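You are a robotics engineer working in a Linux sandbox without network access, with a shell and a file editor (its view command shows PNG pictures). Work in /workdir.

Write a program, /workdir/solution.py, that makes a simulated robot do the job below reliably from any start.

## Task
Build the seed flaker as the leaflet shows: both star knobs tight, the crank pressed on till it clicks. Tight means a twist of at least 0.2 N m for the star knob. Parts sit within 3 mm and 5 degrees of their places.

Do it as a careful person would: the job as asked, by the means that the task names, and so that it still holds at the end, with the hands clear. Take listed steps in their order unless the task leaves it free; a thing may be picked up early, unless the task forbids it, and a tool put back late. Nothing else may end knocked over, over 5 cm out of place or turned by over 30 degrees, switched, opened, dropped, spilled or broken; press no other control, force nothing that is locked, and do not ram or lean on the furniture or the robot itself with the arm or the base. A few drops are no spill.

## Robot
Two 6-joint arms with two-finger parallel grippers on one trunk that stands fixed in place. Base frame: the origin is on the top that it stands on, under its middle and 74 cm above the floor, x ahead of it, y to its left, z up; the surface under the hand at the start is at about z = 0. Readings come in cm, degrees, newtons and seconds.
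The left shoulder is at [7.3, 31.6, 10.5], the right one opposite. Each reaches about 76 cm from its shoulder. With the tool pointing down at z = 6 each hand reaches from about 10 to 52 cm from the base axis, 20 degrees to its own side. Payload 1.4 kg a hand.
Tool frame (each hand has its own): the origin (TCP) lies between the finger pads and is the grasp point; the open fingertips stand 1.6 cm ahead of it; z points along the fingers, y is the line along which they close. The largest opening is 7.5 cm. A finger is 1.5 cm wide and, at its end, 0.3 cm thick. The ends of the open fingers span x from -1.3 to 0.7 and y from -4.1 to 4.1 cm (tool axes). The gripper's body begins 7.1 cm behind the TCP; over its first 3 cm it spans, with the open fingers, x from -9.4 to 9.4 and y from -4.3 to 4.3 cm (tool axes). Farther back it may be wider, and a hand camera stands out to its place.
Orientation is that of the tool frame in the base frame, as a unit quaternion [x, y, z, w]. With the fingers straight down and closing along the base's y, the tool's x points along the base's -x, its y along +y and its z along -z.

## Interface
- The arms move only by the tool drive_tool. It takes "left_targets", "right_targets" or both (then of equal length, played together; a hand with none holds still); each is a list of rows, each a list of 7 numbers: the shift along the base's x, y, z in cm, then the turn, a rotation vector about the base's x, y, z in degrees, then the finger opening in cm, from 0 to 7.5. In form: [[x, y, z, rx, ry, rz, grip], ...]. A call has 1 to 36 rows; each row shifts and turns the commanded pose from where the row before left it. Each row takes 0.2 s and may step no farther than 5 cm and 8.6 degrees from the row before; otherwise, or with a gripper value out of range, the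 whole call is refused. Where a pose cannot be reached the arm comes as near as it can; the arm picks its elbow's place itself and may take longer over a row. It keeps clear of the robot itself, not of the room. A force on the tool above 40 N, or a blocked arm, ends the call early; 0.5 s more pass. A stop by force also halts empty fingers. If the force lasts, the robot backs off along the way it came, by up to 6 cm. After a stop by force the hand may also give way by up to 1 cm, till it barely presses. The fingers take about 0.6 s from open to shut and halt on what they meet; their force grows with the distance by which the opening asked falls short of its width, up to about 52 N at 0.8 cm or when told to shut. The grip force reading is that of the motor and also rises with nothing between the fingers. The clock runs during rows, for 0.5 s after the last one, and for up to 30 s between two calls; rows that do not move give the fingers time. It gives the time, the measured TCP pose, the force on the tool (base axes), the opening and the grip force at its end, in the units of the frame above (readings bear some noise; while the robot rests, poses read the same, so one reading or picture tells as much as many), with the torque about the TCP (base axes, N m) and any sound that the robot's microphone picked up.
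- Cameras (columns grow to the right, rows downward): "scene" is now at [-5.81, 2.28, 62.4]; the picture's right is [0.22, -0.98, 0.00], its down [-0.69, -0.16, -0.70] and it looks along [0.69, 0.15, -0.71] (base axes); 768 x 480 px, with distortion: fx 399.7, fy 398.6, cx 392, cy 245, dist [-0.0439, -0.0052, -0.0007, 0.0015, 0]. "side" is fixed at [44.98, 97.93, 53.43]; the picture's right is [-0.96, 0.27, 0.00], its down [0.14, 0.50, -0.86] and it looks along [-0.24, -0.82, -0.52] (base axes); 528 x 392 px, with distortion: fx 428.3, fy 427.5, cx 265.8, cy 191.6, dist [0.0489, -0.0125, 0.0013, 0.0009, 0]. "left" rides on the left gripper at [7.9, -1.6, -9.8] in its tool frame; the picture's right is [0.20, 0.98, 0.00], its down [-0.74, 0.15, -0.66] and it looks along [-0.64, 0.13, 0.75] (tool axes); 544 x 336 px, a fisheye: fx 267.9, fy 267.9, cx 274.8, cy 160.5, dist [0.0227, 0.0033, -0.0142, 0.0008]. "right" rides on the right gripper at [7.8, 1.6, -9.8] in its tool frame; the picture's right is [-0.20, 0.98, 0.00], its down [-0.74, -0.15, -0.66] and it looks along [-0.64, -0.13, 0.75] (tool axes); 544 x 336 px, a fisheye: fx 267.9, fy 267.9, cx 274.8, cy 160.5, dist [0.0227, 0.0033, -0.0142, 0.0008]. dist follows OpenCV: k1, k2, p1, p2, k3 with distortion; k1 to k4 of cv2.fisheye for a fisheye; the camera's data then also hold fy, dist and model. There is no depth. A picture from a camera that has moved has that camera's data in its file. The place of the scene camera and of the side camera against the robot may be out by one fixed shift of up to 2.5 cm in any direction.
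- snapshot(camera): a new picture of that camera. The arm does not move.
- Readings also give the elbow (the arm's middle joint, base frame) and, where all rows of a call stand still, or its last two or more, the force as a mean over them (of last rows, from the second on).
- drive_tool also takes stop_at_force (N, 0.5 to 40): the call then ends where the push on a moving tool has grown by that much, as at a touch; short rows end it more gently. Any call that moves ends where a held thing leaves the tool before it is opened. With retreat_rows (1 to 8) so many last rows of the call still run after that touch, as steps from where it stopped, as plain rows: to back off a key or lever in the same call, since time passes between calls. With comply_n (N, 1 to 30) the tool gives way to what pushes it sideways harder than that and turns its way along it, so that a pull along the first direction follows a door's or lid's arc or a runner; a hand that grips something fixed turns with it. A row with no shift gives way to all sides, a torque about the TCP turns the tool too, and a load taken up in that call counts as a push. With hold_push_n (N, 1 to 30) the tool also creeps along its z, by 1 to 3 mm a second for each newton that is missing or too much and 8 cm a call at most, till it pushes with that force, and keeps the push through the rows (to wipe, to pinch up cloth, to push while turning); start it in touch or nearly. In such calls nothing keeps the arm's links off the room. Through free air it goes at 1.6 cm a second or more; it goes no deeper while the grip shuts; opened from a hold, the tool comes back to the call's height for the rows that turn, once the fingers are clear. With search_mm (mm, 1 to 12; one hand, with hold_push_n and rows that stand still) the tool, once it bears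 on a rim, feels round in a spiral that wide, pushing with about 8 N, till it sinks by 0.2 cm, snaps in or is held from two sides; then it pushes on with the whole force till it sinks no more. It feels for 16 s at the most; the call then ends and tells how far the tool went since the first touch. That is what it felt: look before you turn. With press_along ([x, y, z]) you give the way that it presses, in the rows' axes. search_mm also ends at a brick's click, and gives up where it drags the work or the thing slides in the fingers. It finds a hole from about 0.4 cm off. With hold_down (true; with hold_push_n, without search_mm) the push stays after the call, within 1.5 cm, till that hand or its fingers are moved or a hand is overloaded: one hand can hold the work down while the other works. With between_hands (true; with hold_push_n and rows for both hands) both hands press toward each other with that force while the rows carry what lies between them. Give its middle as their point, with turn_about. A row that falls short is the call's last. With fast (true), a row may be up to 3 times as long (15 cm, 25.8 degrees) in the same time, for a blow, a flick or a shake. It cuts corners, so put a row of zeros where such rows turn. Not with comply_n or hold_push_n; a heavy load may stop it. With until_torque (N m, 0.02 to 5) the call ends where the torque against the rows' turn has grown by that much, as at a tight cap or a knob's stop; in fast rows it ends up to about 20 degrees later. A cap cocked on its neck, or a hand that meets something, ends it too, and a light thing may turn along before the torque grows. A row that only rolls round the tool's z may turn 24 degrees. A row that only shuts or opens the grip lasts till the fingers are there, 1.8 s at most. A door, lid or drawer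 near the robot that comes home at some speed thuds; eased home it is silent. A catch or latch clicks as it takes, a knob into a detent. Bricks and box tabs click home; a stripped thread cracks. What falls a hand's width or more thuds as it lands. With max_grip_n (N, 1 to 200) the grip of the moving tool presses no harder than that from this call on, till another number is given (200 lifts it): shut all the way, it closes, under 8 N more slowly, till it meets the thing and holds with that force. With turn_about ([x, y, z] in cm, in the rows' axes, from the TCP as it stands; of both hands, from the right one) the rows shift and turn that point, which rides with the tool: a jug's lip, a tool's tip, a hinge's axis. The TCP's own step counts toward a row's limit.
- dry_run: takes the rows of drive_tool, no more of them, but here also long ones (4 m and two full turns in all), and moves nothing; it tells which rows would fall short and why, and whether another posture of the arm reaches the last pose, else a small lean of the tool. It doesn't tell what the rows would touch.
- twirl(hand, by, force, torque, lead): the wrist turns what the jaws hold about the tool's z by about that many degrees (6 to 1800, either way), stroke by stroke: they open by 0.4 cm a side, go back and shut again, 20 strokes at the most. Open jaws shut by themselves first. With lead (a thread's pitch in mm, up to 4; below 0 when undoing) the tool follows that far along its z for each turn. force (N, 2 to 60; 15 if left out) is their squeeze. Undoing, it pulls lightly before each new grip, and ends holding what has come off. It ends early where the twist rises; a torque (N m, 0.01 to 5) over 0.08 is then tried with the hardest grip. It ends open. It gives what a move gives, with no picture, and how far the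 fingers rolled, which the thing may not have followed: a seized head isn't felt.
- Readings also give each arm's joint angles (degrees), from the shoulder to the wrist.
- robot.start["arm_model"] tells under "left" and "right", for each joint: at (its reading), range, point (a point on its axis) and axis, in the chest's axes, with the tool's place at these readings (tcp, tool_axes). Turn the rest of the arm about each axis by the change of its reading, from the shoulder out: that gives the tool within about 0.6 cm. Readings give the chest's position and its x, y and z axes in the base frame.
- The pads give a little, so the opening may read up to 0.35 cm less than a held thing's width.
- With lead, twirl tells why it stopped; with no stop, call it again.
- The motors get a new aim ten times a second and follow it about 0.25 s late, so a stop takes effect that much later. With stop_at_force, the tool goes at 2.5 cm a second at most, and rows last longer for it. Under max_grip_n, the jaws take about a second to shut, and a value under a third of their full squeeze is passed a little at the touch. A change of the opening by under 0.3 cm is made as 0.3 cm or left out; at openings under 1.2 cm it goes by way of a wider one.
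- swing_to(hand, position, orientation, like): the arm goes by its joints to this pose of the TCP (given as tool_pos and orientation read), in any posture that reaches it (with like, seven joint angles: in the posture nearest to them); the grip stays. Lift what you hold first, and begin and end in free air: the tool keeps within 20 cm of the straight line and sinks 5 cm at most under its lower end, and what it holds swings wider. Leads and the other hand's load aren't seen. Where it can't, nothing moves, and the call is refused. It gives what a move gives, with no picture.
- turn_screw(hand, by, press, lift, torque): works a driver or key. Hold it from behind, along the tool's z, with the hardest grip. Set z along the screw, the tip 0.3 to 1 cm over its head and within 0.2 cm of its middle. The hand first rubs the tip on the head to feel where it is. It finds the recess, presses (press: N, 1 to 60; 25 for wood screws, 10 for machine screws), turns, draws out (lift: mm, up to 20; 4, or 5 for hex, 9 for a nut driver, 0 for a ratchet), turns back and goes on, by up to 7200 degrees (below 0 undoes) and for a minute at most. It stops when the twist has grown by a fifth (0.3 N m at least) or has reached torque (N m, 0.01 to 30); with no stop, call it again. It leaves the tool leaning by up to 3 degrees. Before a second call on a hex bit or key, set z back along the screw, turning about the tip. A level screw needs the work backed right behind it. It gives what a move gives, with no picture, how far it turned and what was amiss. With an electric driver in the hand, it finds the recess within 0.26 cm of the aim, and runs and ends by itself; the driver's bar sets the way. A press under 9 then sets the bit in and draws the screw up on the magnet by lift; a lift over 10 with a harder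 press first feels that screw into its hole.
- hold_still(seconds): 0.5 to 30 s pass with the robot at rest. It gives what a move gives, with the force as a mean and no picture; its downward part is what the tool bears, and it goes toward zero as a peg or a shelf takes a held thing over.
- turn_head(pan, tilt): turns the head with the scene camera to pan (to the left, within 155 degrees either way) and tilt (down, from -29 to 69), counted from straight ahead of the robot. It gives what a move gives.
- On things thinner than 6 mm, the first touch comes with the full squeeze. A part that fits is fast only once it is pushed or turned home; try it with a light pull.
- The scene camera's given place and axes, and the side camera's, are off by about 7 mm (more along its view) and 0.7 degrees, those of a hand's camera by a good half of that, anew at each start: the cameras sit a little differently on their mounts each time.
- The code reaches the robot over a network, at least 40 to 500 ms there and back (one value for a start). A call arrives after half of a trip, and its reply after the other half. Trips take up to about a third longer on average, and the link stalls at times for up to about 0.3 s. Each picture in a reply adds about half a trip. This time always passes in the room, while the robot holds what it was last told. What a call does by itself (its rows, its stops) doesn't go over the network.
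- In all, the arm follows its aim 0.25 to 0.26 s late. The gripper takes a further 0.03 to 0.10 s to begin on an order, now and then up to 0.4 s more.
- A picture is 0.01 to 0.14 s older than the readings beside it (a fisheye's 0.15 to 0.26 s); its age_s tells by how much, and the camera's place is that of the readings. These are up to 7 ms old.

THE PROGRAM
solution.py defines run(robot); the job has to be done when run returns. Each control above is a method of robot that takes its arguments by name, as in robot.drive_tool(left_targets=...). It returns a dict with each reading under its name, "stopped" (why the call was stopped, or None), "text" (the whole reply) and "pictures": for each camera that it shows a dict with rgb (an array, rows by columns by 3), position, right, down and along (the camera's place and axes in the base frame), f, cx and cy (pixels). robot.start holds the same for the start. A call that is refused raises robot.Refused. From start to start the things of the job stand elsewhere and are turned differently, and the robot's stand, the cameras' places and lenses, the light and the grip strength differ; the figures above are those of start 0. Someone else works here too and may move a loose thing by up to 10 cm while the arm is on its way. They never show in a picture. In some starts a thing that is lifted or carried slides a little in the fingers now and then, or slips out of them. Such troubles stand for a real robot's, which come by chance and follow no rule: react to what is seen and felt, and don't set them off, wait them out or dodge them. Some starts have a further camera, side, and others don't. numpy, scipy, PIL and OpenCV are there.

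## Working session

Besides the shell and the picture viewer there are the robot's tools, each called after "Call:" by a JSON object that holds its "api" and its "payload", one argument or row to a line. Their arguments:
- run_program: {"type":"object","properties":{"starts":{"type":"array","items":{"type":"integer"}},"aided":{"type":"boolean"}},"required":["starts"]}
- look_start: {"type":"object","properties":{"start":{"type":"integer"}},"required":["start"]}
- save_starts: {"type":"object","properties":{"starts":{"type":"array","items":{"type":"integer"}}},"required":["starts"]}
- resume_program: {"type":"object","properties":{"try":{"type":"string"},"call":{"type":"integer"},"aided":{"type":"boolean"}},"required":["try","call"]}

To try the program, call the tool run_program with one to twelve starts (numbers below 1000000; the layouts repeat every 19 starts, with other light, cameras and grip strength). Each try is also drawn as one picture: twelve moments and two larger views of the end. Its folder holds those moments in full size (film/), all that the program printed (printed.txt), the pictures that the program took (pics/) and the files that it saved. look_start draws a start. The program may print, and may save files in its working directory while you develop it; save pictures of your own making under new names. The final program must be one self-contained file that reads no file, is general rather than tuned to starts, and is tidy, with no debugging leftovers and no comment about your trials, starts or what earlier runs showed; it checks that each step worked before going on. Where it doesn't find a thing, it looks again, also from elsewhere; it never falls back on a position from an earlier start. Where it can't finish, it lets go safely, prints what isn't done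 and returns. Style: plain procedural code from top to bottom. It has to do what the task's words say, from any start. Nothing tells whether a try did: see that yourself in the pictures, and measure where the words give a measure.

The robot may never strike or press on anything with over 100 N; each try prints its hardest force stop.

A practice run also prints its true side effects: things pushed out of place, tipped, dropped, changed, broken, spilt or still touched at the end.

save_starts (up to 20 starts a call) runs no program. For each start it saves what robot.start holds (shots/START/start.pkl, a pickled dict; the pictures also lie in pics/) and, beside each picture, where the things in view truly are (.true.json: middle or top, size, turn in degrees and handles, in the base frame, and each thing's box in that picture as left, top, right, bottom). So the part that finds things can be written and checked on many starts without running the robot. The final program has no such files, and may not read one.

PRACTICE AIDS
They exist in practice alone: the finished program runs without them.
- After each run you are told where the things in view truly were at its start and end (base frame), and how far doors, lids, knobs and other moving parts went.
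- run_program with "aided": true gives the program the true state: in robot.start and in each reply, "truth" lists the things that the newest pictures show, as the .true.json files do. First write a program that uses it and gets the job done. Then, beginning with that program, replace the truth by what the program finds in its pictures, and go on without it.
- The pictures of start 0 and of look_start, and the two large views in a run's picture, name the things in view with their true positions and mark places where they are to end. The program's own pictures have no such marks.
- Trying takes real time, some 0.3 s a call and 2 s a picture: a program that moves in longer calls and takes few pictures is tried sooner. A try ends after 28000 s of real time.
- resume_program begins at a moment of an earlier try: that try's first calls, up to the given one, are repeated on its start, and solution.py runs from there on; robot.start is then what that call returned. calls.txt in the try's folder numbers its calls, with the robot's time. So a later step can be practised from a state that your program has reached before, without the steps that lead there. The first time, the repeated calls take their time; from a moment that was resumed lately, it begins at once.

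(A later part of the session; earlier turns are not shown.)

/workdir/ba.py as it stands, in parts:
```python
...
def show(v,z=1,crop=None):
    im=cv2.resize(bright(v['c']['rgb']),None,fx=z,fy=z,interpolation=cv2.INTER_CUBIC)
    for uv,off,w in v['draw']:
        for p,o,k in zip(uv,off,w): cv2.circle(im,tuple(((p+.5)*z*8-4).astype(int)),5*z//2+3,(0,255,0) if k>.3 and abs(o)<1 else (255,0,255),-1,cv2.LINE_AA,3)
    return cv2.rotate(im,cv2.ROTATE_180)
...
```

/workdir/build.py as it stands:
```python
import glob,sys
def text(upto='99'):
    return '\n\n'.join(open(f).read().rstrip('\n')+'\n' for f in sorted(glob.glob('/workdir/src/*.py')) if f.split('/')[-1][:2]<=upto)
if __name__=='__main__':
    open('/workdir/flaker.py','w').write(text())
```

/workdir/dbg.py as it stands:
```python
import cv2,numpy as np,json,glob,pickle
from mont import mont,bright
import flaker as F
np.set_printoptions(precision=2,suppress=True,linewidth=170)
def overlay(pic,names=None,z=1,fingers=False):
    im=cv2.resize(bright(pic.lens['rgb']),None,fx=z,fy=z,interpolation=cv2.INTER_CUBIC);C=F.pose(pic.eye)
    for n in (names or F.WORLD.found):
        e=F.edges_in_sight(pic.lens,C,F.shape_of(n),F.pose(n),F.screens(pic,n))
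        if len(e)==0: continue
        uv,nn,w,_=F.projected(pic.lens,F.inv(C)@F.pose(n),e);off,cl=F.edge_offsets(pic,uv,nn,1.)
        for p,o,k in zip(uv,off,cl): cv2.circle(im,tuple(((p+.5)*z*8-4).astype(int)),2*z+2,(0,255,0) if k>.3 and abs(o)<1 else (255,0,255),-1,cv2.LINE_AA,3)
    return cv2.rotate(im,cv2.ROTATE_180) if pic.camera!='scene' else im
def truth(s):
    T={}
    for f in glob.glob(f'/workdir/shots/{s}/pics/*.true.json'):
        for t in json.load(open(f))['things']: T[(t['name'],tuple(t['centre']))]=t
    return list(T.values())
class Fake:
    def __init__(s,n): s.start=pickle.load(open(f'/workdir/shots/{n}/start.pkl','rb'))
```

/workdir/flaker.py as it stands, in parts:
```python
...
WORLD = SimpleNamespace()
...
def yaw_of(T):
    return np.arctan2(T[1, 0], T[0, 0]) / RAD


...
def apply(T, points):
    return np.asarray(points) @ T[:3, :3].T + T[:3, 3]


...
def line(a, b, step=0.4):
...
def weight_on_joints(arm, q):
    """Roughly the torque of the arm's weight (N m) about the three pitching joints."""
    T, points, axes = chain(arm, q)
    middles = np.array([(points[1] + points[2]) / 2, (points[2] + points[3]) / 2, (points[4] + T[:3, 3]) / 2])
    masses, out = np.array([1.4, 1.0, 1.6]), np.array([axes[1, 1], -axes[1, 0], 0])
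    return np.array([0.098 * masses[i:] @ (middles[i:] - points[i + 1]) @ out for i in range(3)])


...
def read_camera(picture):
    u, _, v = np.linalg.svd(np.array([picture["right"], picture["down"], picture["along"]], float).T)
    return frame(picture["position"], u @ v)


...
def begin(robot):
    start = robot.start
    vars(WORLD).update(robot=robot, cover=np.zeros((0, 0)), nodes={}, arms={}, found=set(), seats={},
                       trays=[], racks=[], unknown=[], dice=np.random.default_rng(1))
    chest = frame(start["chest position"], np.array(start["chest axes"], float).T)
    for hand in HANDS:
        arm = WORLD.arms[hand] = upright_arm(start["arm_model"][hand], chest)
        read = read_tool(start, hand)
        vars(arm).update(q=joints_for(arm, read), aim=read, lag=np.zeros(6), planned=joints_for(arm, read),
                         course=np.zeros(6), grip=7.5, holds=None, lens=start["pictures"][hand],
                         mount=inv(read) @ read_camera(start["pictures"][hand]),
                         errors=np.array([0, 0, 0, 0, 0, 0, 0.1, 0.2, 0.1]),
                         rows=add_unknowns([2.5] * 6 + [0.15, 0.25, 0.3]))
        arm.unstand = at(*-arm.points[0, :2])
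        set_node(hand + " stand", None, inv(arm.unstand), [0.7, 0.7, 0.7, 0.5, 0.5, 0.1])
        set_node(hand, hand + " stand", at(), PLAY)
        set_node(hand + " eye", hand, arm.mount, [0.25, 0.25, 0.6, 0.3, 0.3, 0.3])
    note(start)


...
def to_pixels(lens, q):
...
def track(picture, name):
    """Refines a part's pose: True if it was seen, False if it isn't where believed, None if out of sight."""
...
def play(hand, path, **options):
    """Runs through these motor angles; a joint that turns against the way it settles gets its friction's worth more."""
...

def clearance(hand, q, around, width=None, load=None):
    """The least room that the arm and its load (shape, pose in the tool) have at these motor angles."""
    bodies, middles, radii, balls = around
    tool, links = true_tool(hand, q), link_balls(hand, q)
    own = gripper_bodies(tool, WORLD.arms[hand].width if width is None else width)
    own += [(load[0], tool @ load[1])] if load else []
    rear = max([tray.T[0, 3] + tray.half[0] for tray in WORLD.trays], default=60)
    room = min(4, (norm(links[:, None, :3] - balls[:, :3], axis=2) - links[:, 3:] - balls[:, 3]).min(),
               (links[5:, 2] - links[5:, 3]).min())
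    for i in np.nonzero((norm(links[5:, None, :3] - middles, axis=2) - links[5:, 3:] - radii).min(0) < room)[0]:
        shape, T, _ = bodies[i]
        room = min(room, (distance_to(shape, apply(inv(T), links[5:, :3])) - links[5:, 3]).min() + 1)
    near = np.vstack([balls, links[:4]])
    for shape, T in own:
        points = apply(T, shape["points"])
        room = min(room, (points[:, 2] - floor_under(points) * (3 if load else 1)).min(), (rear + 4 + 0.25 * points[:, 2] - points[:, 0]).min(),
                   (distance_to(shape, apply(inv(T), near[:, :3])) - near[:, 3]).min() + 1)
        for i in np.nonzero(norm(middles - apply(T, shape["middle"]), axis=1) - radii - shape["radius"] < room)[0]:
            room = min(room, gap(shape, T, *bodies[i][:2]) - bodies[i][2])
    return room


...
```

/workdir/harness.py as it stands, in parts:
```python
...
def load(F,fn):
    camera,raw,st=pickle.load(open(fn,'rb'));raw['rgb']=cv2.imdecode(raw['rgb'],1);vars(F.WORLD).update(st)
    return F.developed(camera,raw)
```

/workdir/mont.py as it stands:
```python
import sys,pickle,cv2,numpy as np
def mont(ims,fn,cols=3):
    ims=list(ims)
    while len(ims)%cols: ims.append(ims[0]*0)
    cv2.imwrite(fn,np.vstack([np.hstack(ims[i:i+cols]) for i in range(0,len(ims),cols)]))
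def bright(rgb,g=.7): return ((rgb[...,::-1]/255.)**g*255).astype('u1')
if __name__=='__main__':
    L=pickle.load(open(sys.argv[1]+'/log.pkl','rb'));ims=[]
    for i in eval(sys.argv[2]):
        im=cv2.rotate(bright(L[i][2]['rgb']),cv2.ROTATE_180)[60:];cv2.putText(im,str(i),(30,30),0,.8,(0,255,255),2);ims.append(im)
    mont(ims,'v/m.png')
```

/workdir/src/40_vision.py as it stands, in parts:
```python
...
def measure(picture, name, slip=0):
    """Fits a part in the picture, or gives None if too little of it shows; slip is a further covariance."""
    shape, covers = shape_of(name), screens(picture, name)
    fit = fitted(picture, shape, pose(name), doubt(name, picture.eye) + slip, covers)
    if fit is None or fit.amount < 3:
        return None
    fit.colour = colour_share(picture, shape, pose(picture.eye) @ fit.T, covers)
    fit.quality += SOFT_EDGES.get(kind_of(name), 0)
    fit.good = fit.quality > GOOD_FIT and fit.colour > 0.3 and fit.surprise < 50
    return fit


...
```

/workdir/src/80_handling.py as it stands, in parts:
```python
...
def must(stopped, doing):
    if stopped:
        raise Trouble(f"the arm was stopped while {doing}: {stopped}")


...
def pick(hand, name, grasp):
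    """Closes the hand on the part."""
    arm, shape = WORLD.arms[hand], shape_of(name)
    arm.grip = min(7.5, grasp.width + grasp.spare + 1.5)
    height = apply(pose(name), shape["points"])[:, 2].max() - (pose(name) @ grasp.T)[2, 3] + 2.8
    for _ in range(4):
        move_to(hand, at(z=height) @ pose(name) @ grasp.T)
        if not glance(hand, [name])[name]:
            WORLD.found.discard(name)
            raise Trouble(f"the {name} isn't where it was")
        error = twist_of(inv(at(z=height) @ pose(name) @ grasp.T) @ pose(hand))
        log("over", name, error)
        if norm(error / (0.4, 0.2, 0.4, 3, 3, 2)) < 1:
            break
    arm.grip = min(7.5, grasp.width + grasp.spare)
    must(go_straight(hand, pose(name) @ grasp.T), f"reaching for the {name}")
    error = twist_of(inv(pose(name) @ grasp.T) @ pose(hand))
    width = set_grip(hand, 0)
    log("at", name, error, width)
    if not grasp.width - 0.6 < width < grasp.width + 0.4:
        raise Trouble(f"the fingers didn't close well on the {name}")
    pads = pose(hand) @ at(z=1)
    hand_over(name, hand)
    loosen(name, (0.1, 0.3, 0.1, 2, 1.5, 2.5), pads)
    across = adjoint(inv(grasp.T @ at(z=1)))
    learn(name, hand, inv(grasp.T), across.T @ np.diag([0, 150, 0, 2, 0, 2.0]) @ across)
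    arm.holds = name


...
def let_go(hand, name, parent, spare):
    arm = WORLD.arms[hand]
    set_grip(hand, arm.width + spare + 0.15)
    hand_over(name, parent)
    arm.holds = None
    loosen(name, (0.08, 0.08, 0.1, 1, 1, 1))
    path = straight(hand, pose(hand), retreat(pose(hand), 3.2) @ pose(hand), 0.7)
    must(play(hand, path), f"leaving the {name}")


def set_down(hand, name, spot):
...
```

View /workdir/v/sides.jpg

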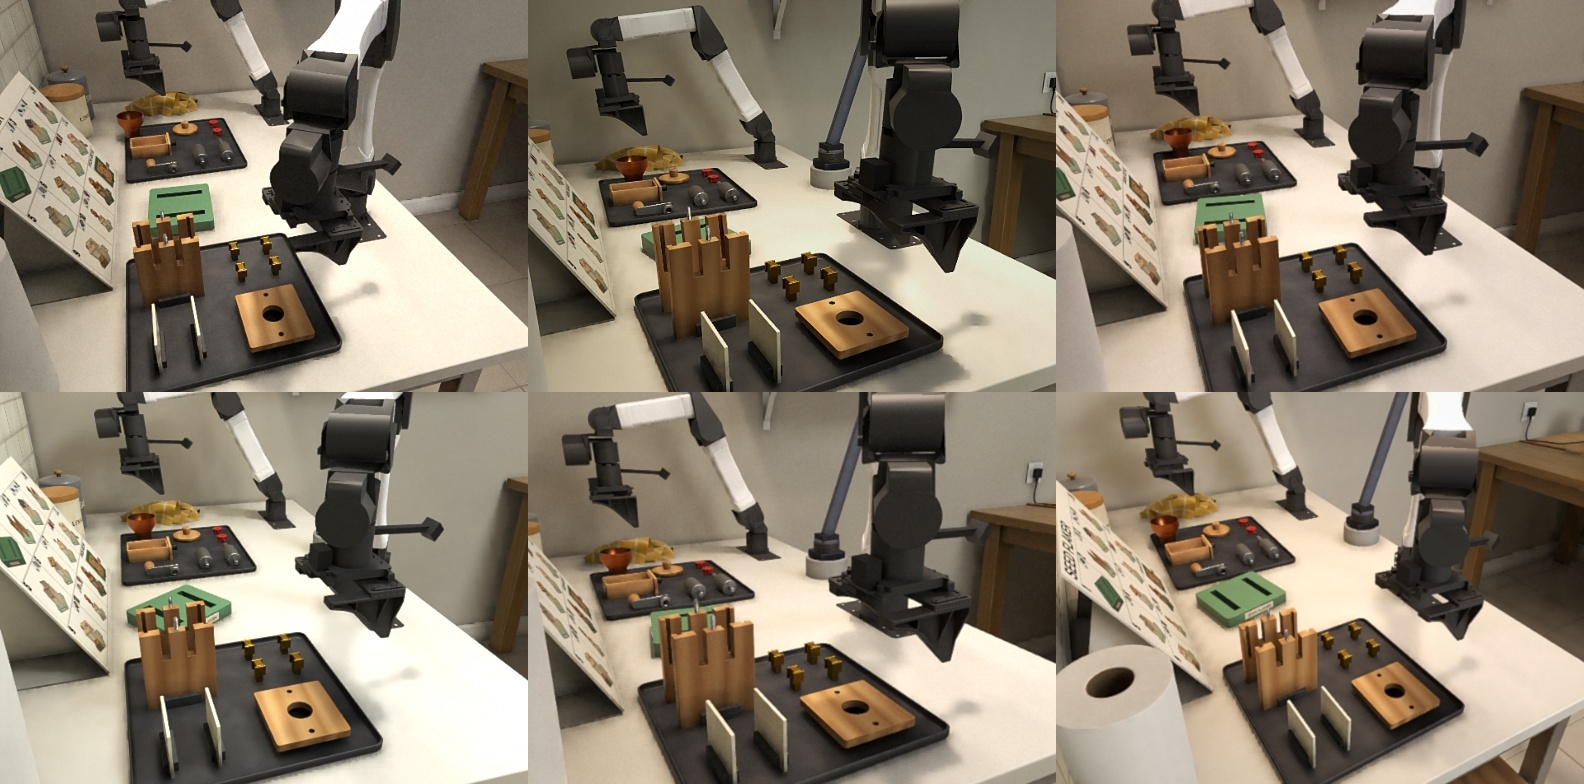

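```bash
cd /workdir && cat > t9.py <<'E'
import json,numpy as np,cv2,flaker as F,dbg
def ray(js,u,v):
    c=json.load(open(js));c=c.get('camera',c)
    K=np.array([[c['f'],0,c['cx']],[0,c.get('fy',c['f']),c['cy']],[0,0,1]])
    x,y=cv2.undistortPoints(np.array([[[u,v]]],float),K,np.array(c['dist']))[0,0]
    return np.array(c['position']),x*np.array(c['right'])+y*np.array(c['down'])+np.array(c['along'])
def hit(js,u,v,ax,val):
    p,d=ray(js,u,v);return p+d*(val-p[ax])/d[ax]
print(open('shots/0/pics/000_side.json').read()[:400])
print('wall0',hit('shots/0/pics/000_side.json',210,91,2,0),hit('shots/0/pics/000_side.json',110,94,2,0))
print('wall1',hit('shots/1/pics/000_side.json',180,134,2,0),hit('shots/1/pics/000_side.json',60,138,2,0))
print('wall2',hit('shots/2/pics/000_side.json',190,109,2,0))
print('wall3',hit('shots/3/pics/000_side.json',210,107,2,0))
print('wall4',hit('shots/4/pics/000_side.json',180,131,2,0))
print('wall5',hit('shots/5/pics/000_side.json',200,97,2,0))
for s in range(19):
    t=dbg.truth(s);print(s,[ (x['name'][:9],x['centre']) for x in t if x['name'] in('hopper lid','flaker top')][:2], json.load(open(f'shots/{s}/pics/000_side.json'))['position'])
for wy in(-58,-62):
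  js='runs/018_start0/pics/004_scene.json'
  b=[hit(js,u,v,1,wy) for u,v in((200,304),(600,281))];print('back',b)
  z=b[0][2];print('front',[hit(js,u,v,2,z) for u,v in((10,450),(400,412),(760,368))])
  js='runs/018_start0/pics/006_scene.json';print('end',hit(js,421,180,2,z))
  js='runs/018_start0/pics/002_scene.json';print('start',hit(js,474,476,2,z))
E
python3 t9.py
```

```text
{"position": [44.98, 97.93, 53.43], "right": [-0.9617, 0.2743, 0.0], "down": [0.1413, 0.4953, -0.8571], "along": [-0.2351, -0.8243, -0.5151], "f": 428.3, "cx": 265.8, "cy": 191.6, "fy": 427.5, "dist": [0.0489, -0.0125, 0.0013, 0.0009, 0], "model": "radial", "age_s": 0.043}
wall0 [ 20.59 -68.27   0.  ] [ 58.36 -74.68   0.  ]
wall1 [ 10.58 -86.04   0.  ] [ 53.14 -94.86   0.  ]
wall2 [ 17.41 -70.83   0.  ]
wall3 [ 18.16 -66.55   0.  ]
wall4 [  3.2 -97.2   0. ]
wall5 [ 10.55 -56.08   0.  ]
0 [('flaker to', [30.5, 54.5, 1.9]), ('hopper li', [34.8, -22.0, 2.1])] [44.98, 97.93, 53.43]
1 [('flaker to', [28.4, 59.4, 1.9]), ('hopper li', [34.8, -17.0, 2.1])] [56.4, 105.19, 35.4]
2 [('flaker to', [29.1, 54.5, 1.9]), ('hopper li', [34.8, -22.0, 2.1])] [52.25, 100.98, 45.22]
3 [('flaker to', [29.7, 59.0, 1.9]), ('hopper li', [34.8, -17.7, 2.1])] [45.74, 105.4, 44.43]
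4 [('flaker to', [29.4, 58.9, 1.9]), ('hopper li', [34.8, -17.0, 2.1])] [59.85, 103.3, 35.06]
5 [('flaker to', [29.1, 54.4, 1.9]), ('hopper li', [34.8, -22.0, 2.1])] [61.85, 92.63, 52.54]
6 [('flaker to', [25.4, 57.6, 1.9]), ('hopper li', [29.8, -17.0, 2.1])] [-33.15, 82.1, 53.13]
7 [('flaker to', [29.9, 60.3, 1.9]), ('hopper li', [34.8, -17.0, 2.1])] [38.05, 110.19, 32.41]
8 [('flaker to', [24.3, 57.4, 1.9]), ('hopper li', [29.8, -17.0, 2.1])] [53.97, 101.21, 41.02]
9 [('flaker to', [29.0, 53.9, 1.9]), ('hopper li', [34.8, -22.0, 2.1])] [45.96, 103.1, 33.72]
10 [('flaker to', [27.9, 51.8, 1.9]), ('hopper li', [34.8, -22.0, 2.1])] [41.62, 105.47, 31.84]
11 [('flaker to', [29.2, 53.0, 1.9]), ('hopper li', [34.8, -22.0, 2.1])] [39.97, 168.51, 86.17]
12 [('flaker to', [30.1, 52.8, 1.9]), ('hopper li', [34.8, -22.0, 2.1])] [39.62, 174.44, 57.02]
13 [('flaker to', [30.5, 54.5, 1.9]), ('hopper li', [34.8, -22.0, 2.1])] [61.15, 96.69, 46.23]
14 [('flaker to', [30.5, 59.5, 1.9]), ('hopper li', [34.8, -17.0, 2.1])] [41.86, 104.25, 50.69]
15 [('flaker to', [25.1, 59.3, 1.9]), ('hopper li', [29.8, -17.0, 2.1])] [-57.25, 110.47, 57.17]
16 [('flaker to', [30.4, 55.1, 1.9]), ('hopper li', [34.8, -22.0, 2.1])] [53.04, 99.88, 43.0]
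17 [('flaker to', [30.5, 64.5, 1.9]), ('hopper li', [34.8, -12.0, 2.1])] [52.79, 107.1, 50.26]
18 [('flaker to', [24.9, 57.9, 1.9]), ('hopper li', [29.8, -17.0, 2.1])] [39.05, 105.4, 39.42]
back [array([ -4.2, -58. ,  55.5]), array([-54.34, -58.  ,  55.84])]
front [array([ -1.07, -33.17,  55.5 ]), array([-22.43, -33.99,  55.5 ]), array([-50.24, -33.97,  55.5 ])]
end [-83.95 -33.85  55.5 ]
start [  6.37 -57.77  55.5 ]
back [array([ -2.97, -62.  ,  54.25]), array([-57.51, -62.  ,  54.62])]
front [array([  0.43, -34.99,  54.25]), array([-22.8 , -35.88,  54.25]), array([-53.06, -35.87,  54.25])]
end [-89.88 -36.72  54.25]
start [  7.48 -60.99  54.25]
```

```bash
cd /workdir && cat > t9.py <<'E'
import harness,flaker as F,numpy as np,cv2,glob
from flaker import *
fs=sorted(glob.glob('runs/011_start0/st/*.pkl'));print(fs[:3])
p=harness.load(F,fs[0]);harness.load(F,'runs/017_start0/st/0229.pkl')
print([(t.T[:2,3],yaw_of(t.T),t.half) for t in WORLD.trays])
import dbg
ims=[]
for s in (0,8):
  raw=dbg.Fake(s).start['pictures']['scene']
  xs,ys=np.arange(85,0,-0.15),np.arange(95,-70,-0.15)
  P=np.stack(np.meshgrid(ys,xs,0),-1)[:,:,0][...,[1,0,2]]
  uv=to_pixels(raw,apply(inv(read_camera(raw)),P))
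  im=cv2.remap(raw['rgb'],uv.astype(np.float32),None,cv2.INTER_LINEAR)[:,:,::-1].copy()
  for x in range(10,90,10): cv2.line(im,(0,int((85-x)/.15)),(2000,int((85-x)/.15)),(255,0,0));cv2.putText(im,str(x),(0,int((85-x)/.15)),0,.5,(0,0,255))
  for y in range(-60,100,10): cv2.line(im,(int((95-y)/.15),0),(int((95-y)/.15),2000),(255,0,0));cv2.putText(im,str(y),(int((95-y)/.15),12),0,.5,(0,0,255))
  ims.append(im)
cv2.imwrite('v/top.jpg',np.vstack(ims))
E
python3 t9.py
```

```text
['runs/011_start0/st/0004.pkl', 'runs/011_start0/st/0007.pkl', 'runs/011_start0/st/0009.pkl']
[(array([38.62, 48.41]), np.float64(0.8550973534584045), array([15.69, 14.5 ])), (array([ 39.53, -12.69]), np.float64(0.6510604023933411), array([15.85, 17.16]))]
```

View /workdir/v/top.jpg

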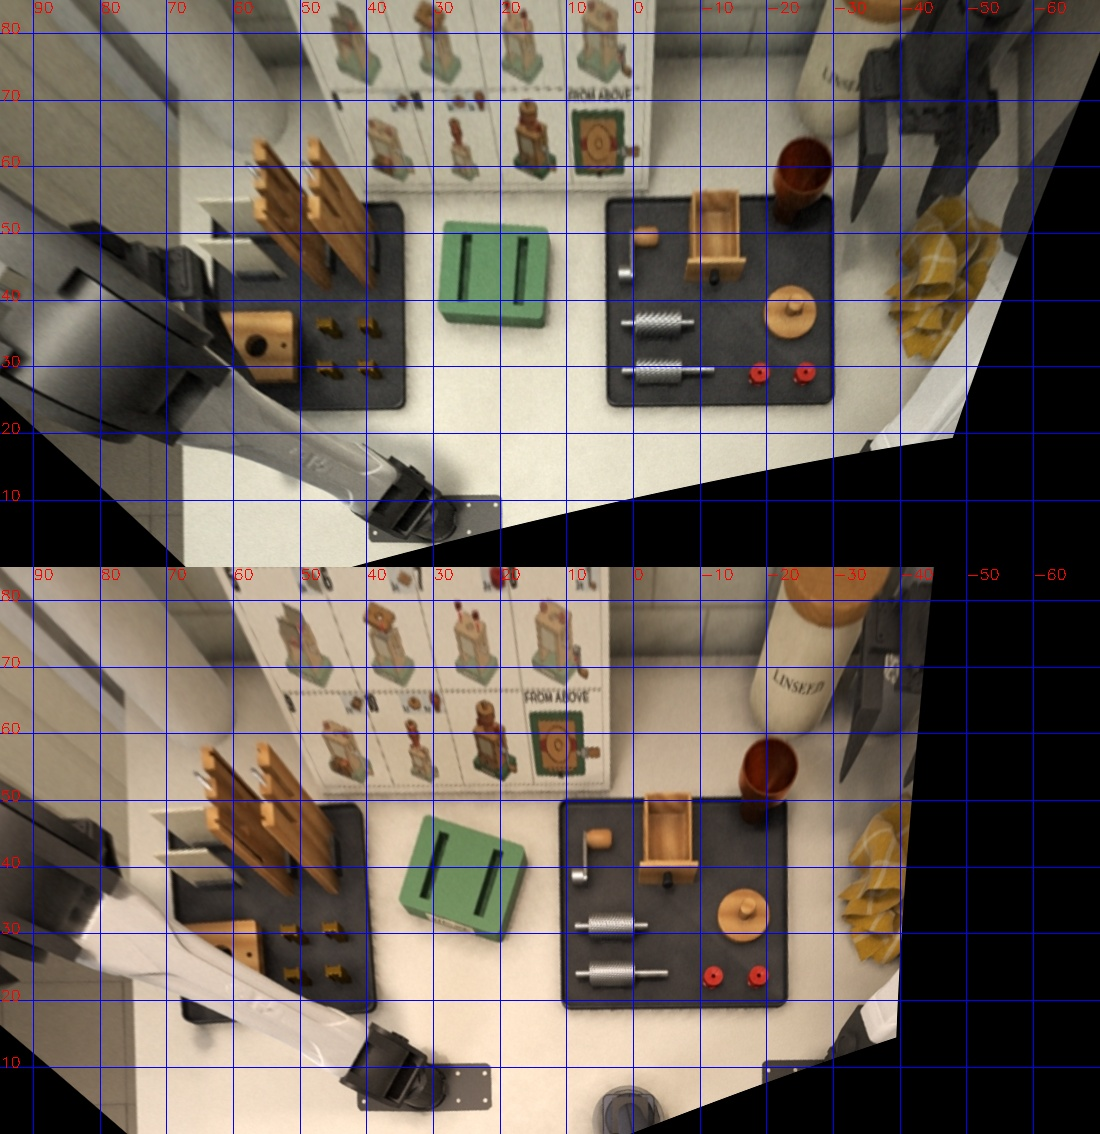

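```bash
cd /workdir && python3 - <<'E'
import re
s=open('src/50_motion.py').read()
s=s.replace('''def clearance(hand, q, around, width=None, load=None):''','''def room_at(points):
    """How far points are from what stands round the trays: leaflet, jars, wall, wall shelf and cloth."""
    rear = max([tray.T[0, 3] + tray.half[0] for tray in WORLD.trays], default=55)
    right = min([tray.T[1, 3] - tray.half[1] for tray in WORLD.trays], default=-25)
    x, y, z = (points - (rear, right, 0)).T
    return np.min([1 + 0.45 * z - x, 7 - x, y + 26, np.maximum(x + 42, 50 - z), np.maximum(y + 6, z - 6)], axis=0)


def clearance(hand, q, around, width=None, load=None):''')
s=s.replace('''    rear = max([tray.T[0, 3] + tray.half[0] for tray in WORLD.trays], default=60)
''','')
s=s.replace('''               (links[5:, 2] - links[5:, 3]).min())''','''               (np.minimum(links[5:, 2], room_at(links[5:, :3])) - links[5:, 3]).min())''')
s=s.replace('''(rear + 4 + 0.25 * points[:, 2] - points[:, 0]).min(),''','''room_at(points).min(),''')
open('src/50_motion.py','w').write(s)
E
python3 build.py; cat > t9.py <<'E'
import harness,flaker as F,numpy as np,pickle,glob
from flaker import *
harness.load(F,'runs/017_start0/st/0229.pkl')
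for f in sorted(glob.glob('runs/01[4-7]*/rec.pkl')):
  last=None
  for n,d,fn in pickle.load(open(f,'rb')):
    for h,(a,q,holds,fo,to) in d.items():
      if fn=='settle' and (last is None or norm(q-last)>8):
        print(n,h[0],q.round(0),q-a,weight_on_joints(WORLD.arms[h],q),holds,fo);last=q
E
python3 t9.py
```

```text
21 l [13. 16. 91. 54. 97. 11.] [-4.98 -4.09 -6.3   2.5   0.73  1.35] [8.02 5.69 0.51] None [1.4, -0.4, 1.6]
22 l [18. 19. 97. 52. 97. 10.] [ 0.33 -0.6  -0.31  0.18  0.64  0.32] [8.1  5.27 0.2 ] None [-0.7, -0.8, 0.5]
35 l [ 28.  -6. 114.  61. 104.  87.] [ 2.7  -3.81 -7.72  1.5   0.97 -6.34] [4.79 5.61 0.45] None [0.2, -0.7, 2.1]
36 l [ 25.  -2. 122.  59. 104.  94.] [ 0.04 -0.59 -0.28  0.18  0.19  0.21] [4.72 5.07 0.08] None [-0.9, -1.1, 1.5]
47 l [-11.  29.  59.  81.  92. -14.] [ 0.39 -0.34 -0.56  0.46  0.56  0.38] [9.26 5.15 0.17] None [1.0, -0.6, 0.8]
47 l [-21.  22.  68.  68.  87. -24.] [ 0.38 -0.7  -0.28  0.19  0.76  0.35] [8.88 5.64 0.58] None [0.3, -0.4, 1.1]
52 l [ 30. -14. 112.  64. 105.  34.] [ 0.29 -0.25  0.03  0.41  0.42  0.4 ] [3.63 5.62 0.46] side 1 [-0.3, -1.3, -0.3]
68 l [-11.  28.  59.  80.  92. -14.] [ 0.26 -0.72  0.15 -0.05  0.34  0.3 ] [9.21 5.2  0.22] None [-1.8, -1.0, -0.3]
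73 l [ 38.   6.  93.  73. 101.  44.] [ 0.37 -0.33 -0.05  0.04  0.46  0.46] [6.12 5.3  0.13] side 2 [-0.7, -1.2, 0.4]
93 l [ 55.  34.  72.  63.  88. -37.] [ 0.61 -0.51 -0.63  0.27  0.7   0.79] [10.19  5.39  0.21] None [-0.4, -0.5, 0.3]
100 l [ 41.  -7. 106.  64.  98. -45.] [ 0.43  0.55  0.49  1.02 -0.37  0.77] [4.57 5.65 0.47] short roller [-0.2, -0.8, -3.0]
117 l [ 63.  25.  84.  56.  91. -30.] [ 0.55 -0.66 -0.39  0.23  0.86  0.5 ] [9.11 5.48 0.32] None [-0.5, -0.3, 1.7]
124 l [ 54. -16. 116.  59. 108. -36.] [ 0.56  0.64  0.16  1.4  -1.02  1.02] [3.36 5.75 0.58] long roller [0.5, -0.1, -3.1]
143 l [-19. -12. 127.  50.  92. -23.] [ 0.86 -0.32 -0.42  0.61  0.8   0.89] [3.64 5.42 0.33] None [0.7, -0.2, 1.0]
150 l [23. -2. 94. 77. 99. 29.] [ 0.55 -0.33 -0.54  0.52  0.48  0.74] [4.89 5.25 0.17] block 1 [0.2, -1.0, 0.7]
170 l [-16.  -8. 126.  40.  89. -18.] [ 0.82 -0.25 -0.66  0.52  0.87  0.74] [4.48 5.64 0.62] None [0.4, -0.6, 1.6]
176 l [ 40.   2.  91.  71. 108.  45.] [ 0.41  0.17 -0.81  0.59  0.31  0.49] [5.85 5.53 0.43] block 2 [-0.4, -0.8, 0.5]
197 l [-31.  -5. 124.  51.  89. -36.] [ 0.68 -0.4  -0.13  0.08  0.74  0.84] [4.42 5.22 0.2 ] None [-1.8, -2.3, 0.6]
204 l [ 27.  -8.  99.  78. 100.  33.] [ 0.32  0.24 -0.83  0.65  0.51  0.39] [4.09 5.21 0.14] block 3 [0.2, -1.0, 2.1]
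222 l [-28.  -2. 120.  41.  85. -30.] [ 0.65 -0.01 -0.86  0.56  1.01  0.57] [5.31 5.6  0.58] None [0.1, -0.9, 0.2]
228 l [ 45.  -2.  95.  73. 110.  50.] [ 0.18 -0.04 -0.84  0.83  0.33  0.22] [5.13 5.49 0.4 ] block 4 [-0.7, -0.7, 1.2]
```

```bash
cd /workdir && python3 - <<'E'
s=open('src/80_handling.py').read()
s=s.replace('''    arm.holds = name
''','''    arm.holds, arm.empty_lag = name, arm.lag
''')
s=s.replace('''    must(play(hand, path), f"leaving the {name}")
''','''    must(play(hand, path), f"leaving the {name}")
    arm.lag = arm.empty_lag
''')
open('src/80_handling.py','w').write(s)
E
./mk 017 block_3 "go('block 4','panel 1','panel 2','top')"
```

```text
runs/017_start0 221
```

Call:
{"api": "resume_program", "payload": {
  "try": "017_start0",
  "call": 221
}}

```text
start 0: the program ran to its end; ended at 569 s after 21 calls; force stops 0; side effects: none; picture: runs/019_start0/film.png
truly, at the start (base frame, cm): flaker foot middle [40.7, 20.4, 1.3], turned 85.0 degrees; flaker side middle [44.5, 45.5, 7.0], turned -90.0 degrees; guard panel middle [42.0, 55.2, 3.4], turned -90.0 degrees; bearing block middle [33.0, 44.0, 1.9], turned -90.0 degrees; bearing block middle [27.0, 44.0, 1.9], turned -90.0 degrees; flaker side middle [44.5, 39.0, 7.0], turned 90.0 degrees; guard panel middle [47.5, 55.2, 3.4], turned -90.0 degrees; bearing block middle [33.0, 38.2, 1.9], turned -90.0 degrees; bearing block middle [27.0, 38.2, 1.9], turned -90.0 degrees; long roller middle [26.5, -4.4, 2.0], turned 0.0 degrees; short roller middle [33.2, -3.0, 2.0], turned 0.0 degrees; flaker top middle [30.5, 54.5, 1.9], turned -90.0 degrees; seed hopper middle [49.7, -21.7, 3.9], turned -171.0 degrees; hopper lid middle [34.8, -22.0, 2.1], turned -90.0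 degrees; flake drawer middle [44.4, -11.0, 2.2], turned -90.0 degrees; star knob middle [26.0, -17.5, 1.2], turned -90.0 degrees
truly, at the end (base frame, cm): flaker foot middle [29.2, 16.0, 1.3], turned -81.0 degrees; flaker side middle [28.6, 20.0, 7.6], turned -81.0 degrees; guard panel middle [42.0, 55.3, 3.4], turned -90.0 degrees; bearing block middle [28.2, 11.8, 10.9], turned -81.0 degrees; bearing block middle [26.9, 19.7, 10.9], turned -81.0 degrees; flaker side middle [29.9, 12.1, 7.6], turned 99.0 degrees; guard panel middle [47.5, 55.3, 3.4], turned -90.0 degrees; bearing block middle [31.5, 12.3, 10.9], turned -81.0 degrees; bearing block middle [30.2, 20.2, 10.9], turned -81.0 degrees; long roller middle [27.9, 14.4, 9.0], turned -171.0 degrees; short roller middle [30.8, 16.2, 9.0], turned -171.0 degrees; flaker top middle [30.5, 54.5, 1.9], turned -90.0 degrees; seed hopper middle [49.7, -21.7, 3.9], turned -171.0 degrees; hopper lid middle [34.8, -22.0, 2.1], turned -90.0 degrees; flake drawer middle [44.4, -11.0, 2.2], turned -90.0 degrees; star knob middle [26.0, -17.5, 1.2], turned -90.0 degrees
Traceback (most recent call last):
  File "solution.py", line 9, in run
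    go('block 4','panel 1','panel 2','top')
    ~~^^^^^^^^^^^^^^^^^^^^^^^^^^^^^^^^^^^^^
  File "solution.py", line 7, in go
    for n in names: fit(n);r.check(n)
                    ~~~^^^
line 1870, in fit
    hand, i = fetch(name, seat_goals(name))
              ~~~~~^^^^^^^^^^^^^^^^^^^^^^^^
line 1691, in fetch
    lift(hand, name, grasp)
    ~~~~^^^^^^^^^^^^^^^^^^^
line 1642, in lift
    pick(hand, name, grasp)
    ~~~~^^^^^^^^^^^^^^^^^^^
line 1621, in pick
    raise Trouble(f"the {name} isn't where it was")
flaker.Trouble: the panel 1 isn't where it was
```

```bash
cd /workdir && ./lg 019 | tail -32; cat > show.py <<'E'
import sys,glob,harness,flaker as F,dbg,cv2,numpy as np
# show.py run n1 n2 ... [names]: overlays, with the state of the next saved picture when asked with +
run=glob.glob(f'runs/{sys.argv[1]}*')[0];ims=[]
names=[a for a in sys.argv[2:] if not a.isdigit()]
for n in [a for a in sys.argv[2:] if a.isdigit()]:
    p=harness.load(F,f'{run}/st/{int(n):04d}.pkl')
    raw=cv2.resize(dbg.bright(p.lens['rgb']),None,fx=1.5,fy=1.5,interpolation=cv2.INTER_CUBIC)
    if p.camera!='scene': raw=cv2.rotate(raw,cv2.ROTATE_180)
    if names and names[0]!='raw':
        F.WORLD.found|=set(names)
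        for k in names: print(n,k,F.track(p,k))
    im=cv2.resize(dbg.overlay(p,None,3),(816,504),interpolation=cv2.INTER_AREA)
    ims.append(np.hstack([cv2.resize(raw,(816,504)),im]) if 'raw' not in names else cv2.resize(raw,(816,504)))
if 'raw' in names:
    ims+=[ims[0]*0]*(len(ims)%2);ims=[np.hstack(ims[i:i+2]) for i in range(0,len(ims),2)]
cv2.imwrite('v/show.jpg',np.vstack(ims)[:,:,::-1])
E
python3 show.py 019 242
```

```text
222 l25} t=523 ([32.35, 44.8, 6.48], [0.0, -0.8, 0.6], 5.21) 
223 pic left |block 4 q0.77 c0.75 s2 a42 
223 over block 4 [-0.01 0.03 -0.09 -0.17 0.25 0.18]
224 l8} t=526 ([32.38, 44.82, 4.07], [0.1, -0.1, 1.9], 3.7) 
225 l1} t=527 ([32.39, 44.81, 4.07], [-0.1, -0.4, 1.6], 2.01) 
225 at block 4 [-0.12 0.04 -0.15 -0.42 -0.11 -0.02] 2.01
226 l5} t=529 ([32.12, 44.66, 7.01], [0.3, -0.1, -2.5], 2.01) 
227 l28} t=537 ([28.26, 11.18, 17.91], [-0.7, -0.2, 1.5], 2.01) 
228 pic left |foot q0.94 c0.90 s1 a7 |side 2 q0.79 c0.93 s1 a27 |side 1 q0.84 c0.64 s1 a50 |block 4 q0.82 c0.98 s2 a35 
229 r29} t=546 ([23.96, -1.78, 23.15], [3.2, 1.0, 2.0], 7.5) 
230 pic right |foot q0.93 c0.90 s2 a4 |side 2 q0.81 c0.95 s1 a36 |side 1 q0.77 c0.68 s1 a22 |block 4 q0.76 c0.82 s1 a18 
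231 r14} t=550 ([36.61, -7.09, 24.14], [-2.5, 0.7, -1.6], 7.5) 
232 l9} t=553 ([28.27, 11.19, 16.61], [0.1, -0.6, 1.5], 2.01) 
233 pic left |foot q0.91 c0.90 s0 a10 |side 2 q0.78 c0.92 s3 a26 |side 1 q0.84 c0.66 s0 a52 |block 4 q0.78 c0.94 s0 a36 
234 pic right |foot q0.90 c0.60 s2 a5 |side 2 q0.77 c0.90 s1 a28 |side 1 q0.79 c0.60 s1 a15 |block 4 q0.62 c0.73 s0 a9 |block 4 wide q0.72 c0.94 s1 a8 
234 line block 4 0.29 [0.01 0.13 0. ] [0.14 0.04 0.11] [1. 1. 1. 1. 1. 1.]
235 l6} t=555 ([28.46, 11.13, 15.44], [-1.0, 1.0, -0.5], 2.01) 
235 entered block 4 0.82 [-0.28 0.74 0. ] [0.23 0.29 0.26 3.7 2.86 3.91]
236 l10} t=558 ([28.28, 11.11, 13.34], [1.8, -2.0, 1.5], 2.01) 
236 home block 4 0.06 [ 0.56 -0.14 0. ]
237 l1} t=559 ([28.2, 11.17, 13.03], [0.4, -0.8, 1.8], 3.0) 
238 l5} t=561 ([28.08, 11.15, 16.08], [-0.6, 2.3, -2.0], 3.0) 
239 pic left |foot q0.89 c0.92 s3 a11 |side 2 q0.78 c0.96 s1 a40 |side 1 q0.84 c0.63 s0 a52 |block 4 q0.80 c0.78 s5 a35 
240 pic right |foot q0.92 c0.60 s0 a5 |side 2 q0.75 c0.95 s1 a26 |side 1 q0.85 c0.60 s0 a15 |block 4 q0.68 c0.84 s0 a20 |block 4 wide q0.74 c0.84 s2 a20 
240 seated block 4 [-0.04 0.01 0.01 -0.11 -0.23 -0.16]
240 CHECK block 4
241 l33} t=569 ([41.75, 55.27, 10.17], [0.3, -0.4, 0.7], 4.1) 
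242 pic left |panel 1 q0.79 c0.27 s2 a14 BAD |panel 1 wide q0.79 c0.27 s0 a14 BAD
```

View /workdir/v/show.jpg

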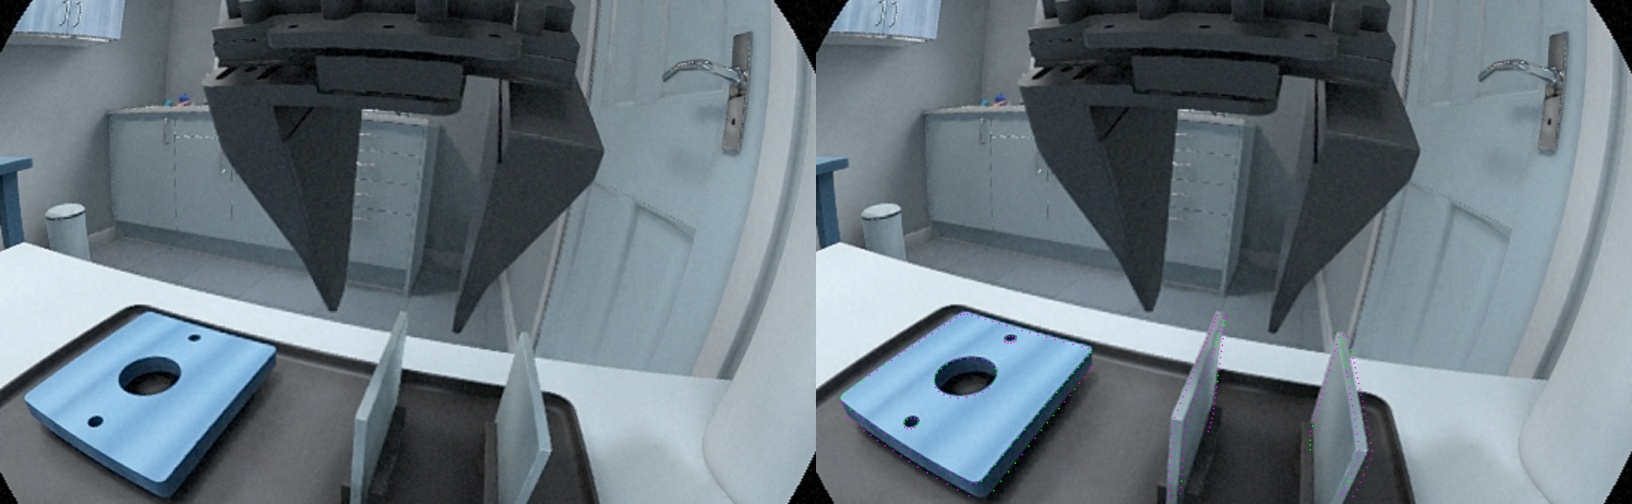

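```bash
cd /workdir && sed -i 's/\[:,:,::-1\])$/)/' show.py && sed -i 's/fit.good = fit.quality > GOOD_FIT and fit.colour > 0.3 and fit.surprise < 50/fit.good = fit.quality > (0.55 if fit.colour > 0.3 else 0.66) and fit.surprise < 50/; /^GOOD_FIT/d' src/40_vision.py && ./mk 019 block_4 "go('panel 1','panel 2','top')"
```

```text
runs/019_start0 240
```

Call:
{"api": "resume_program", "payload": {
  "try": "019_start0",
  "call": 240
}}

```text
start 0: the program ran to its end; ended at 724 s after 68 calls; force stops 0; side effects: none; picture: runs/020_start0/film.png
truly, at the start (base frame, cm): flaker foot middle [40.7, 20.4, 1.3], turned 85.0 degrees; flaker side middle [44.5, 45.5, 7.0], turned -90.0 degrees; guard panel middle [42.0, 55.2, 3.4], turned -90.0 degrees; bearing block middle [33.0, 44.0, 1.9], turned -90.0 degrees; bearing block middle [27.0, 44.0, 1.9], turned -90.0 degrees; flaker side middle [44.5, 39.0, 7.0], turned 90.0 degrees; guard panel middle [47.5, 55.2, 3.4], turned -90.0 degrees; bearing block middle [33.0, 38.2, 1.9], turned -90.0 degrees; bearing block middle [27.0, 38.2, 1.9], turned -90.0 degrees; long roller middle [26.5, -4.4, 2.0], turned 0.0 degrees; short roller middle [33.2, -3.0, 2.0], turned 0.0 degrees; flaker top middle [30.5, 54.5, 1.9], turned -90.0 degrees; seed hopper middle [49.7, -21.7, 3.9], turned -171.0 degrees; hopper lid middle [34.8, -22.0, 2.1], turned -90.0 degrees; flake drawer middle [44.4, -11.0, 2.2], turned -90.0 degrees; star knob middle [26.0, -17.5, 1.2], turned -90.0 degrees
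truly, at the end (base frame, cm): flaker foot middle [29.2, 16.0, 1.3], turned -81.0 degrees; flaker side middle [28.6, 20.0, 7.6], turned -81.0 degrees; guard panel middle [33.1, 16.7, 9.4], turned 99.0 degrees; bearing block middle [28.2, 11.8, 10.9], turned -81.0 degrees; bearing block middle [26.9, 19.7, 10.9], turned -81.0 degrees; flaker side middle [29.9, 12.1, 7.6], turned 99.0 degrees; guard panel middle [25.4, 15.5, 9.4], turned 99.0 degrees; bearing block middle [31.5, 12.3, 10.9], turned -81.0 degrees; bearing block middle [30.2, 20.2, 10.9], turned -81.0 degrees; long roller middle [27.9, 14.4, 9.0], turned -171.0 degrees; short roller middle [30.8, 16.2, 9.0], turned -171.0 degrees; flaker top middle [29.3, 16.1, 13.0], turned -81.0 degrees; seed hopper middle [49.7, -21.7, 3.9], turned -171.0 degrees; hopper lid middle [34.8, -22.0, 2.1], turned -90.0 degrees; flake drawer middle [44.4, -11.0, 2.2], turned -90.0 degrees; star knob middle [26.0, -17.5, 1.2], turned -90.0 degrees
```

```bash
cd /workdir && ./lg 020 | grep -v ' [lr][0-9]*} '
```

```text
242 pic left |panel 1 q0.81 c0.27 s2 a14 
242 over panel 1 [-0.14 -0.04 -0.28 0.42 0.54 -0.1 ]
244 at panel 1 [-0.1 -0.07 -0.27 0.31 0.33 -0.02] 0.3
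248 pic left |panel 1 q0.85 c0.77 s0 a12 |side 2 q0.85 c0.44 s1 a47 
250 pic right |foot q0.92 c0.95 s0 a9 |side 2 q0.82 c0.97 s0 a33 |side 1 q0.77 c0.87 s0 a26 |panel 1 q0.72 c0.60 s3 a12 |panel 1 wide q0.75 c0.60 s0 a12 
253 pic left |side 1 q0.94 c0.60 s1 a13 |side 2 q0.78 c0.41 s3 a42 |panel 1 q0.83 c0.71 s0 a12 
254 pic right |foot q0.84 c0.80 s0 a25 |side 2 q0.81 c0.85 s0 a36 |side 1 q0.82 c0.90 s0 a31 |panel 1 q0.71 c0.39 s1 a8 |panel 1 wide q0.79 c0.39 s0 a8 
254 line panel 1 0.30 [ 1.34 -1.01 0. ] [1.34 0.55 1.64] [1. 1. 1. 1. 1. 1.]
255 line panel 1 0.29 [-0.71 0.31 0. ] [0.71 0.3 0.69] [ True True True True True True]
256 line panel 1 0.21 [-0.24 -0.3 0. ] [0.4 0.38 0.17] [ True True True True True True]
257 entered panel 1 0.69 [0.95 0.58 0. ] [0.37 0.28 0.33 2.1 2.49 1.8 ]
258 home panel 1 0.03 [0.25 0.6 0. ]
261 pic left |side 1 q0.79 c0.60 s0 a49 |side 2 q0.77 c0.60 s1 a40 |panel 1 q0.90 c0.26 s1 a10 
262 pic right |foot q0.85 c0.79 s0 a25 |side 2 q0.82 c0.85 s0 a36 |side 1 q0.80 c0.87 s0 a31 
262 seated panel 1 [-0.05 0.06 -0. -0.07 -0.07 -0.22]
262 CHECK panel 1
265 pic left |panel 2 q0.79 c0.28 s2 a15 
265 over panel 2 [-0.13 -0.13 -0.14 -0.02 -0.63 -0.35]
267 at panel 2 [ 0.1 0.04 0.23 -0.08 0.37 0.18] 0.3
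272 pic left |side 1 q0.83 c0.60 s0 a39 |panel 2 q0.95 c0.94 s1 a12 |side 2 q0.79 c0.72 s0 a36 
274 pic right |foot q0.96 c0.89 s1 a6 |side 2 q0.77 c0.96 s1 a36 |side 1 q0.78 c0.60 s1 a27 |panel 2 q0.77 c0.43 s2 a10 
277 pic left |foot q0.92 c0.60 s1 a4 |side 1 q0.81 c0.60 s3 a46 |panel 2 q0.89 c0.94 s0 a12 |side 2 q0.86 c0.65 s0 a34 
278 pic right |foot q0.81 c0.90 s3 a7 |side 2 q0.68 c0.91 s2 a28 |side 2 wide q0.73 c0.84 s1 a30 |side 1 q0.82 c0.60 s1 a17 |panel 2 q0.73 c0.43 s0 a9 
278 line panel 2 0.17 [-0.19 0.25 0. ] [0.41 0.09 0.31] [1. 1. 1. 1. 1. 1.]
279 line panel 2 0.16 [0.78 0.26 0. ] [0.79 0.63 0.4 ] [ True False False False True True]
280 line panel 2 0.16 [0.15 0.43 0. ] [0.45 0.46 0.24] [ True True True True True True]
281 line panel 2 0.22 [0.82 0.27 0. ] [0.83 0.06 0.77] [False True True True False False]
282 line panel 2 0.01 [0.26 1.13 0. ] [1.25 0.51 0.74] [ True False False False True True]
283 line panel 2 0.18 [0.04 0.1 0. ] [0.15 0.23 0.18] [ True True True True True True]
284 entered panel 2 0.74 [1.44 0.5 0. ] [0.42 0.34 0.4 1.84 2.69 1.67]
285 home panel 2 0.03 [ 1.14 -0.04 0. ]
288 pic left |foot q0.96 c0.90 s1 a5 |side 1 q0.78 c0.88 s2 a54 |side 2 q0.71 c0.87 s2 a31 |side 2 wide q0.81 c0.87 s0 a23 |panel 2 q0.88 c0.69 s3 a10 
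289 pic right |foot q0.91 c0.90 s0 a8 |side 2 q0.72 c0.91 s0 a29 |side 2 wide q0.72 c0.91 s0 a29 |side 1 q0.82 c0.64 s0 a15 
289 seated panel 2 [-0.07 0.11 0.02 -0.12 -0.06 -0.06]
289 CHECK panel 2
291 pic left |top q0.96 c0.97 s0 a56 
291 over top [ 0.23 -0.11 0.07 -0.31 0.13 0.08]
293 at top [-0.07 -0.03 -0.04 0.28 0.24 -0.09] 3.63
297 pic left |top q0.89 c0.90 s2 a49 |foot q0.87 c0.60 s1 a4 |side 2 q0.73 c0.80 s2 a11 |side 1 q0.67 c0.90 s3 a21 |side 1 wide q0.79 c0.90 s1 a19 
298 pic right |foot q0.88 c0.90 s0 a8 |side 2 q0.65 c0.91 s0 a28 |side 2 wide q0.72 c0.83 s3 a23 |top q0.80 c0.97 s2 a18 |side 1 q0.79 c0.65 s1 a19 
301 pic left |top q0.90 c0.85 s0 a48 |foot q0.88 c0.42 s0 a5 |side 2 q0.77 c0.92 s0 a11 |side 1 q0.67 c0.79 s1 a17 |side 1 wide q0.71 c0.77 s0 a17 
302 pic right |foot q0.91 c0.96 s2 a16 |side 2 q0.68 c0.94 s2 a32 |side 2 wide q0.73 c0.94 s0 a31 |top q0.80 c0.97 s1 a16 |side 1 q0.81 c0.60 s0 a10 
302 line top 0.38 [-0.09 -0.17 0. ] [0.2 0.11 0.11] [1. 1. 1. 1. 1. 1.]
303 entered top 0.89 [0.78 0. 0. ] [0.39 0.38 0.46 2.26 3.79 3.34]
304 home top 0.15 [ 0.99 -0.09 0. ]
307 pic left |top q0.86 c0.96 s2 a53 |foot q0.93 c0.60 s0 a4 |side 2 q0.85 c0.80 s2 a6 |side 1 q0.78 c0.87 s2 a11 
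308 pic right |foot q0.90 c0.96 s0 a16 |side 2 q0.73 c0.95 s0 a16 |top q0.74 c0.96 s5 a26 |side 1 q0.89 c0.60 s0 a7 
308 seated top [ 0.03 -0.07 0.02 -0.08 0.13 -0.12]
308 CHECK top
```

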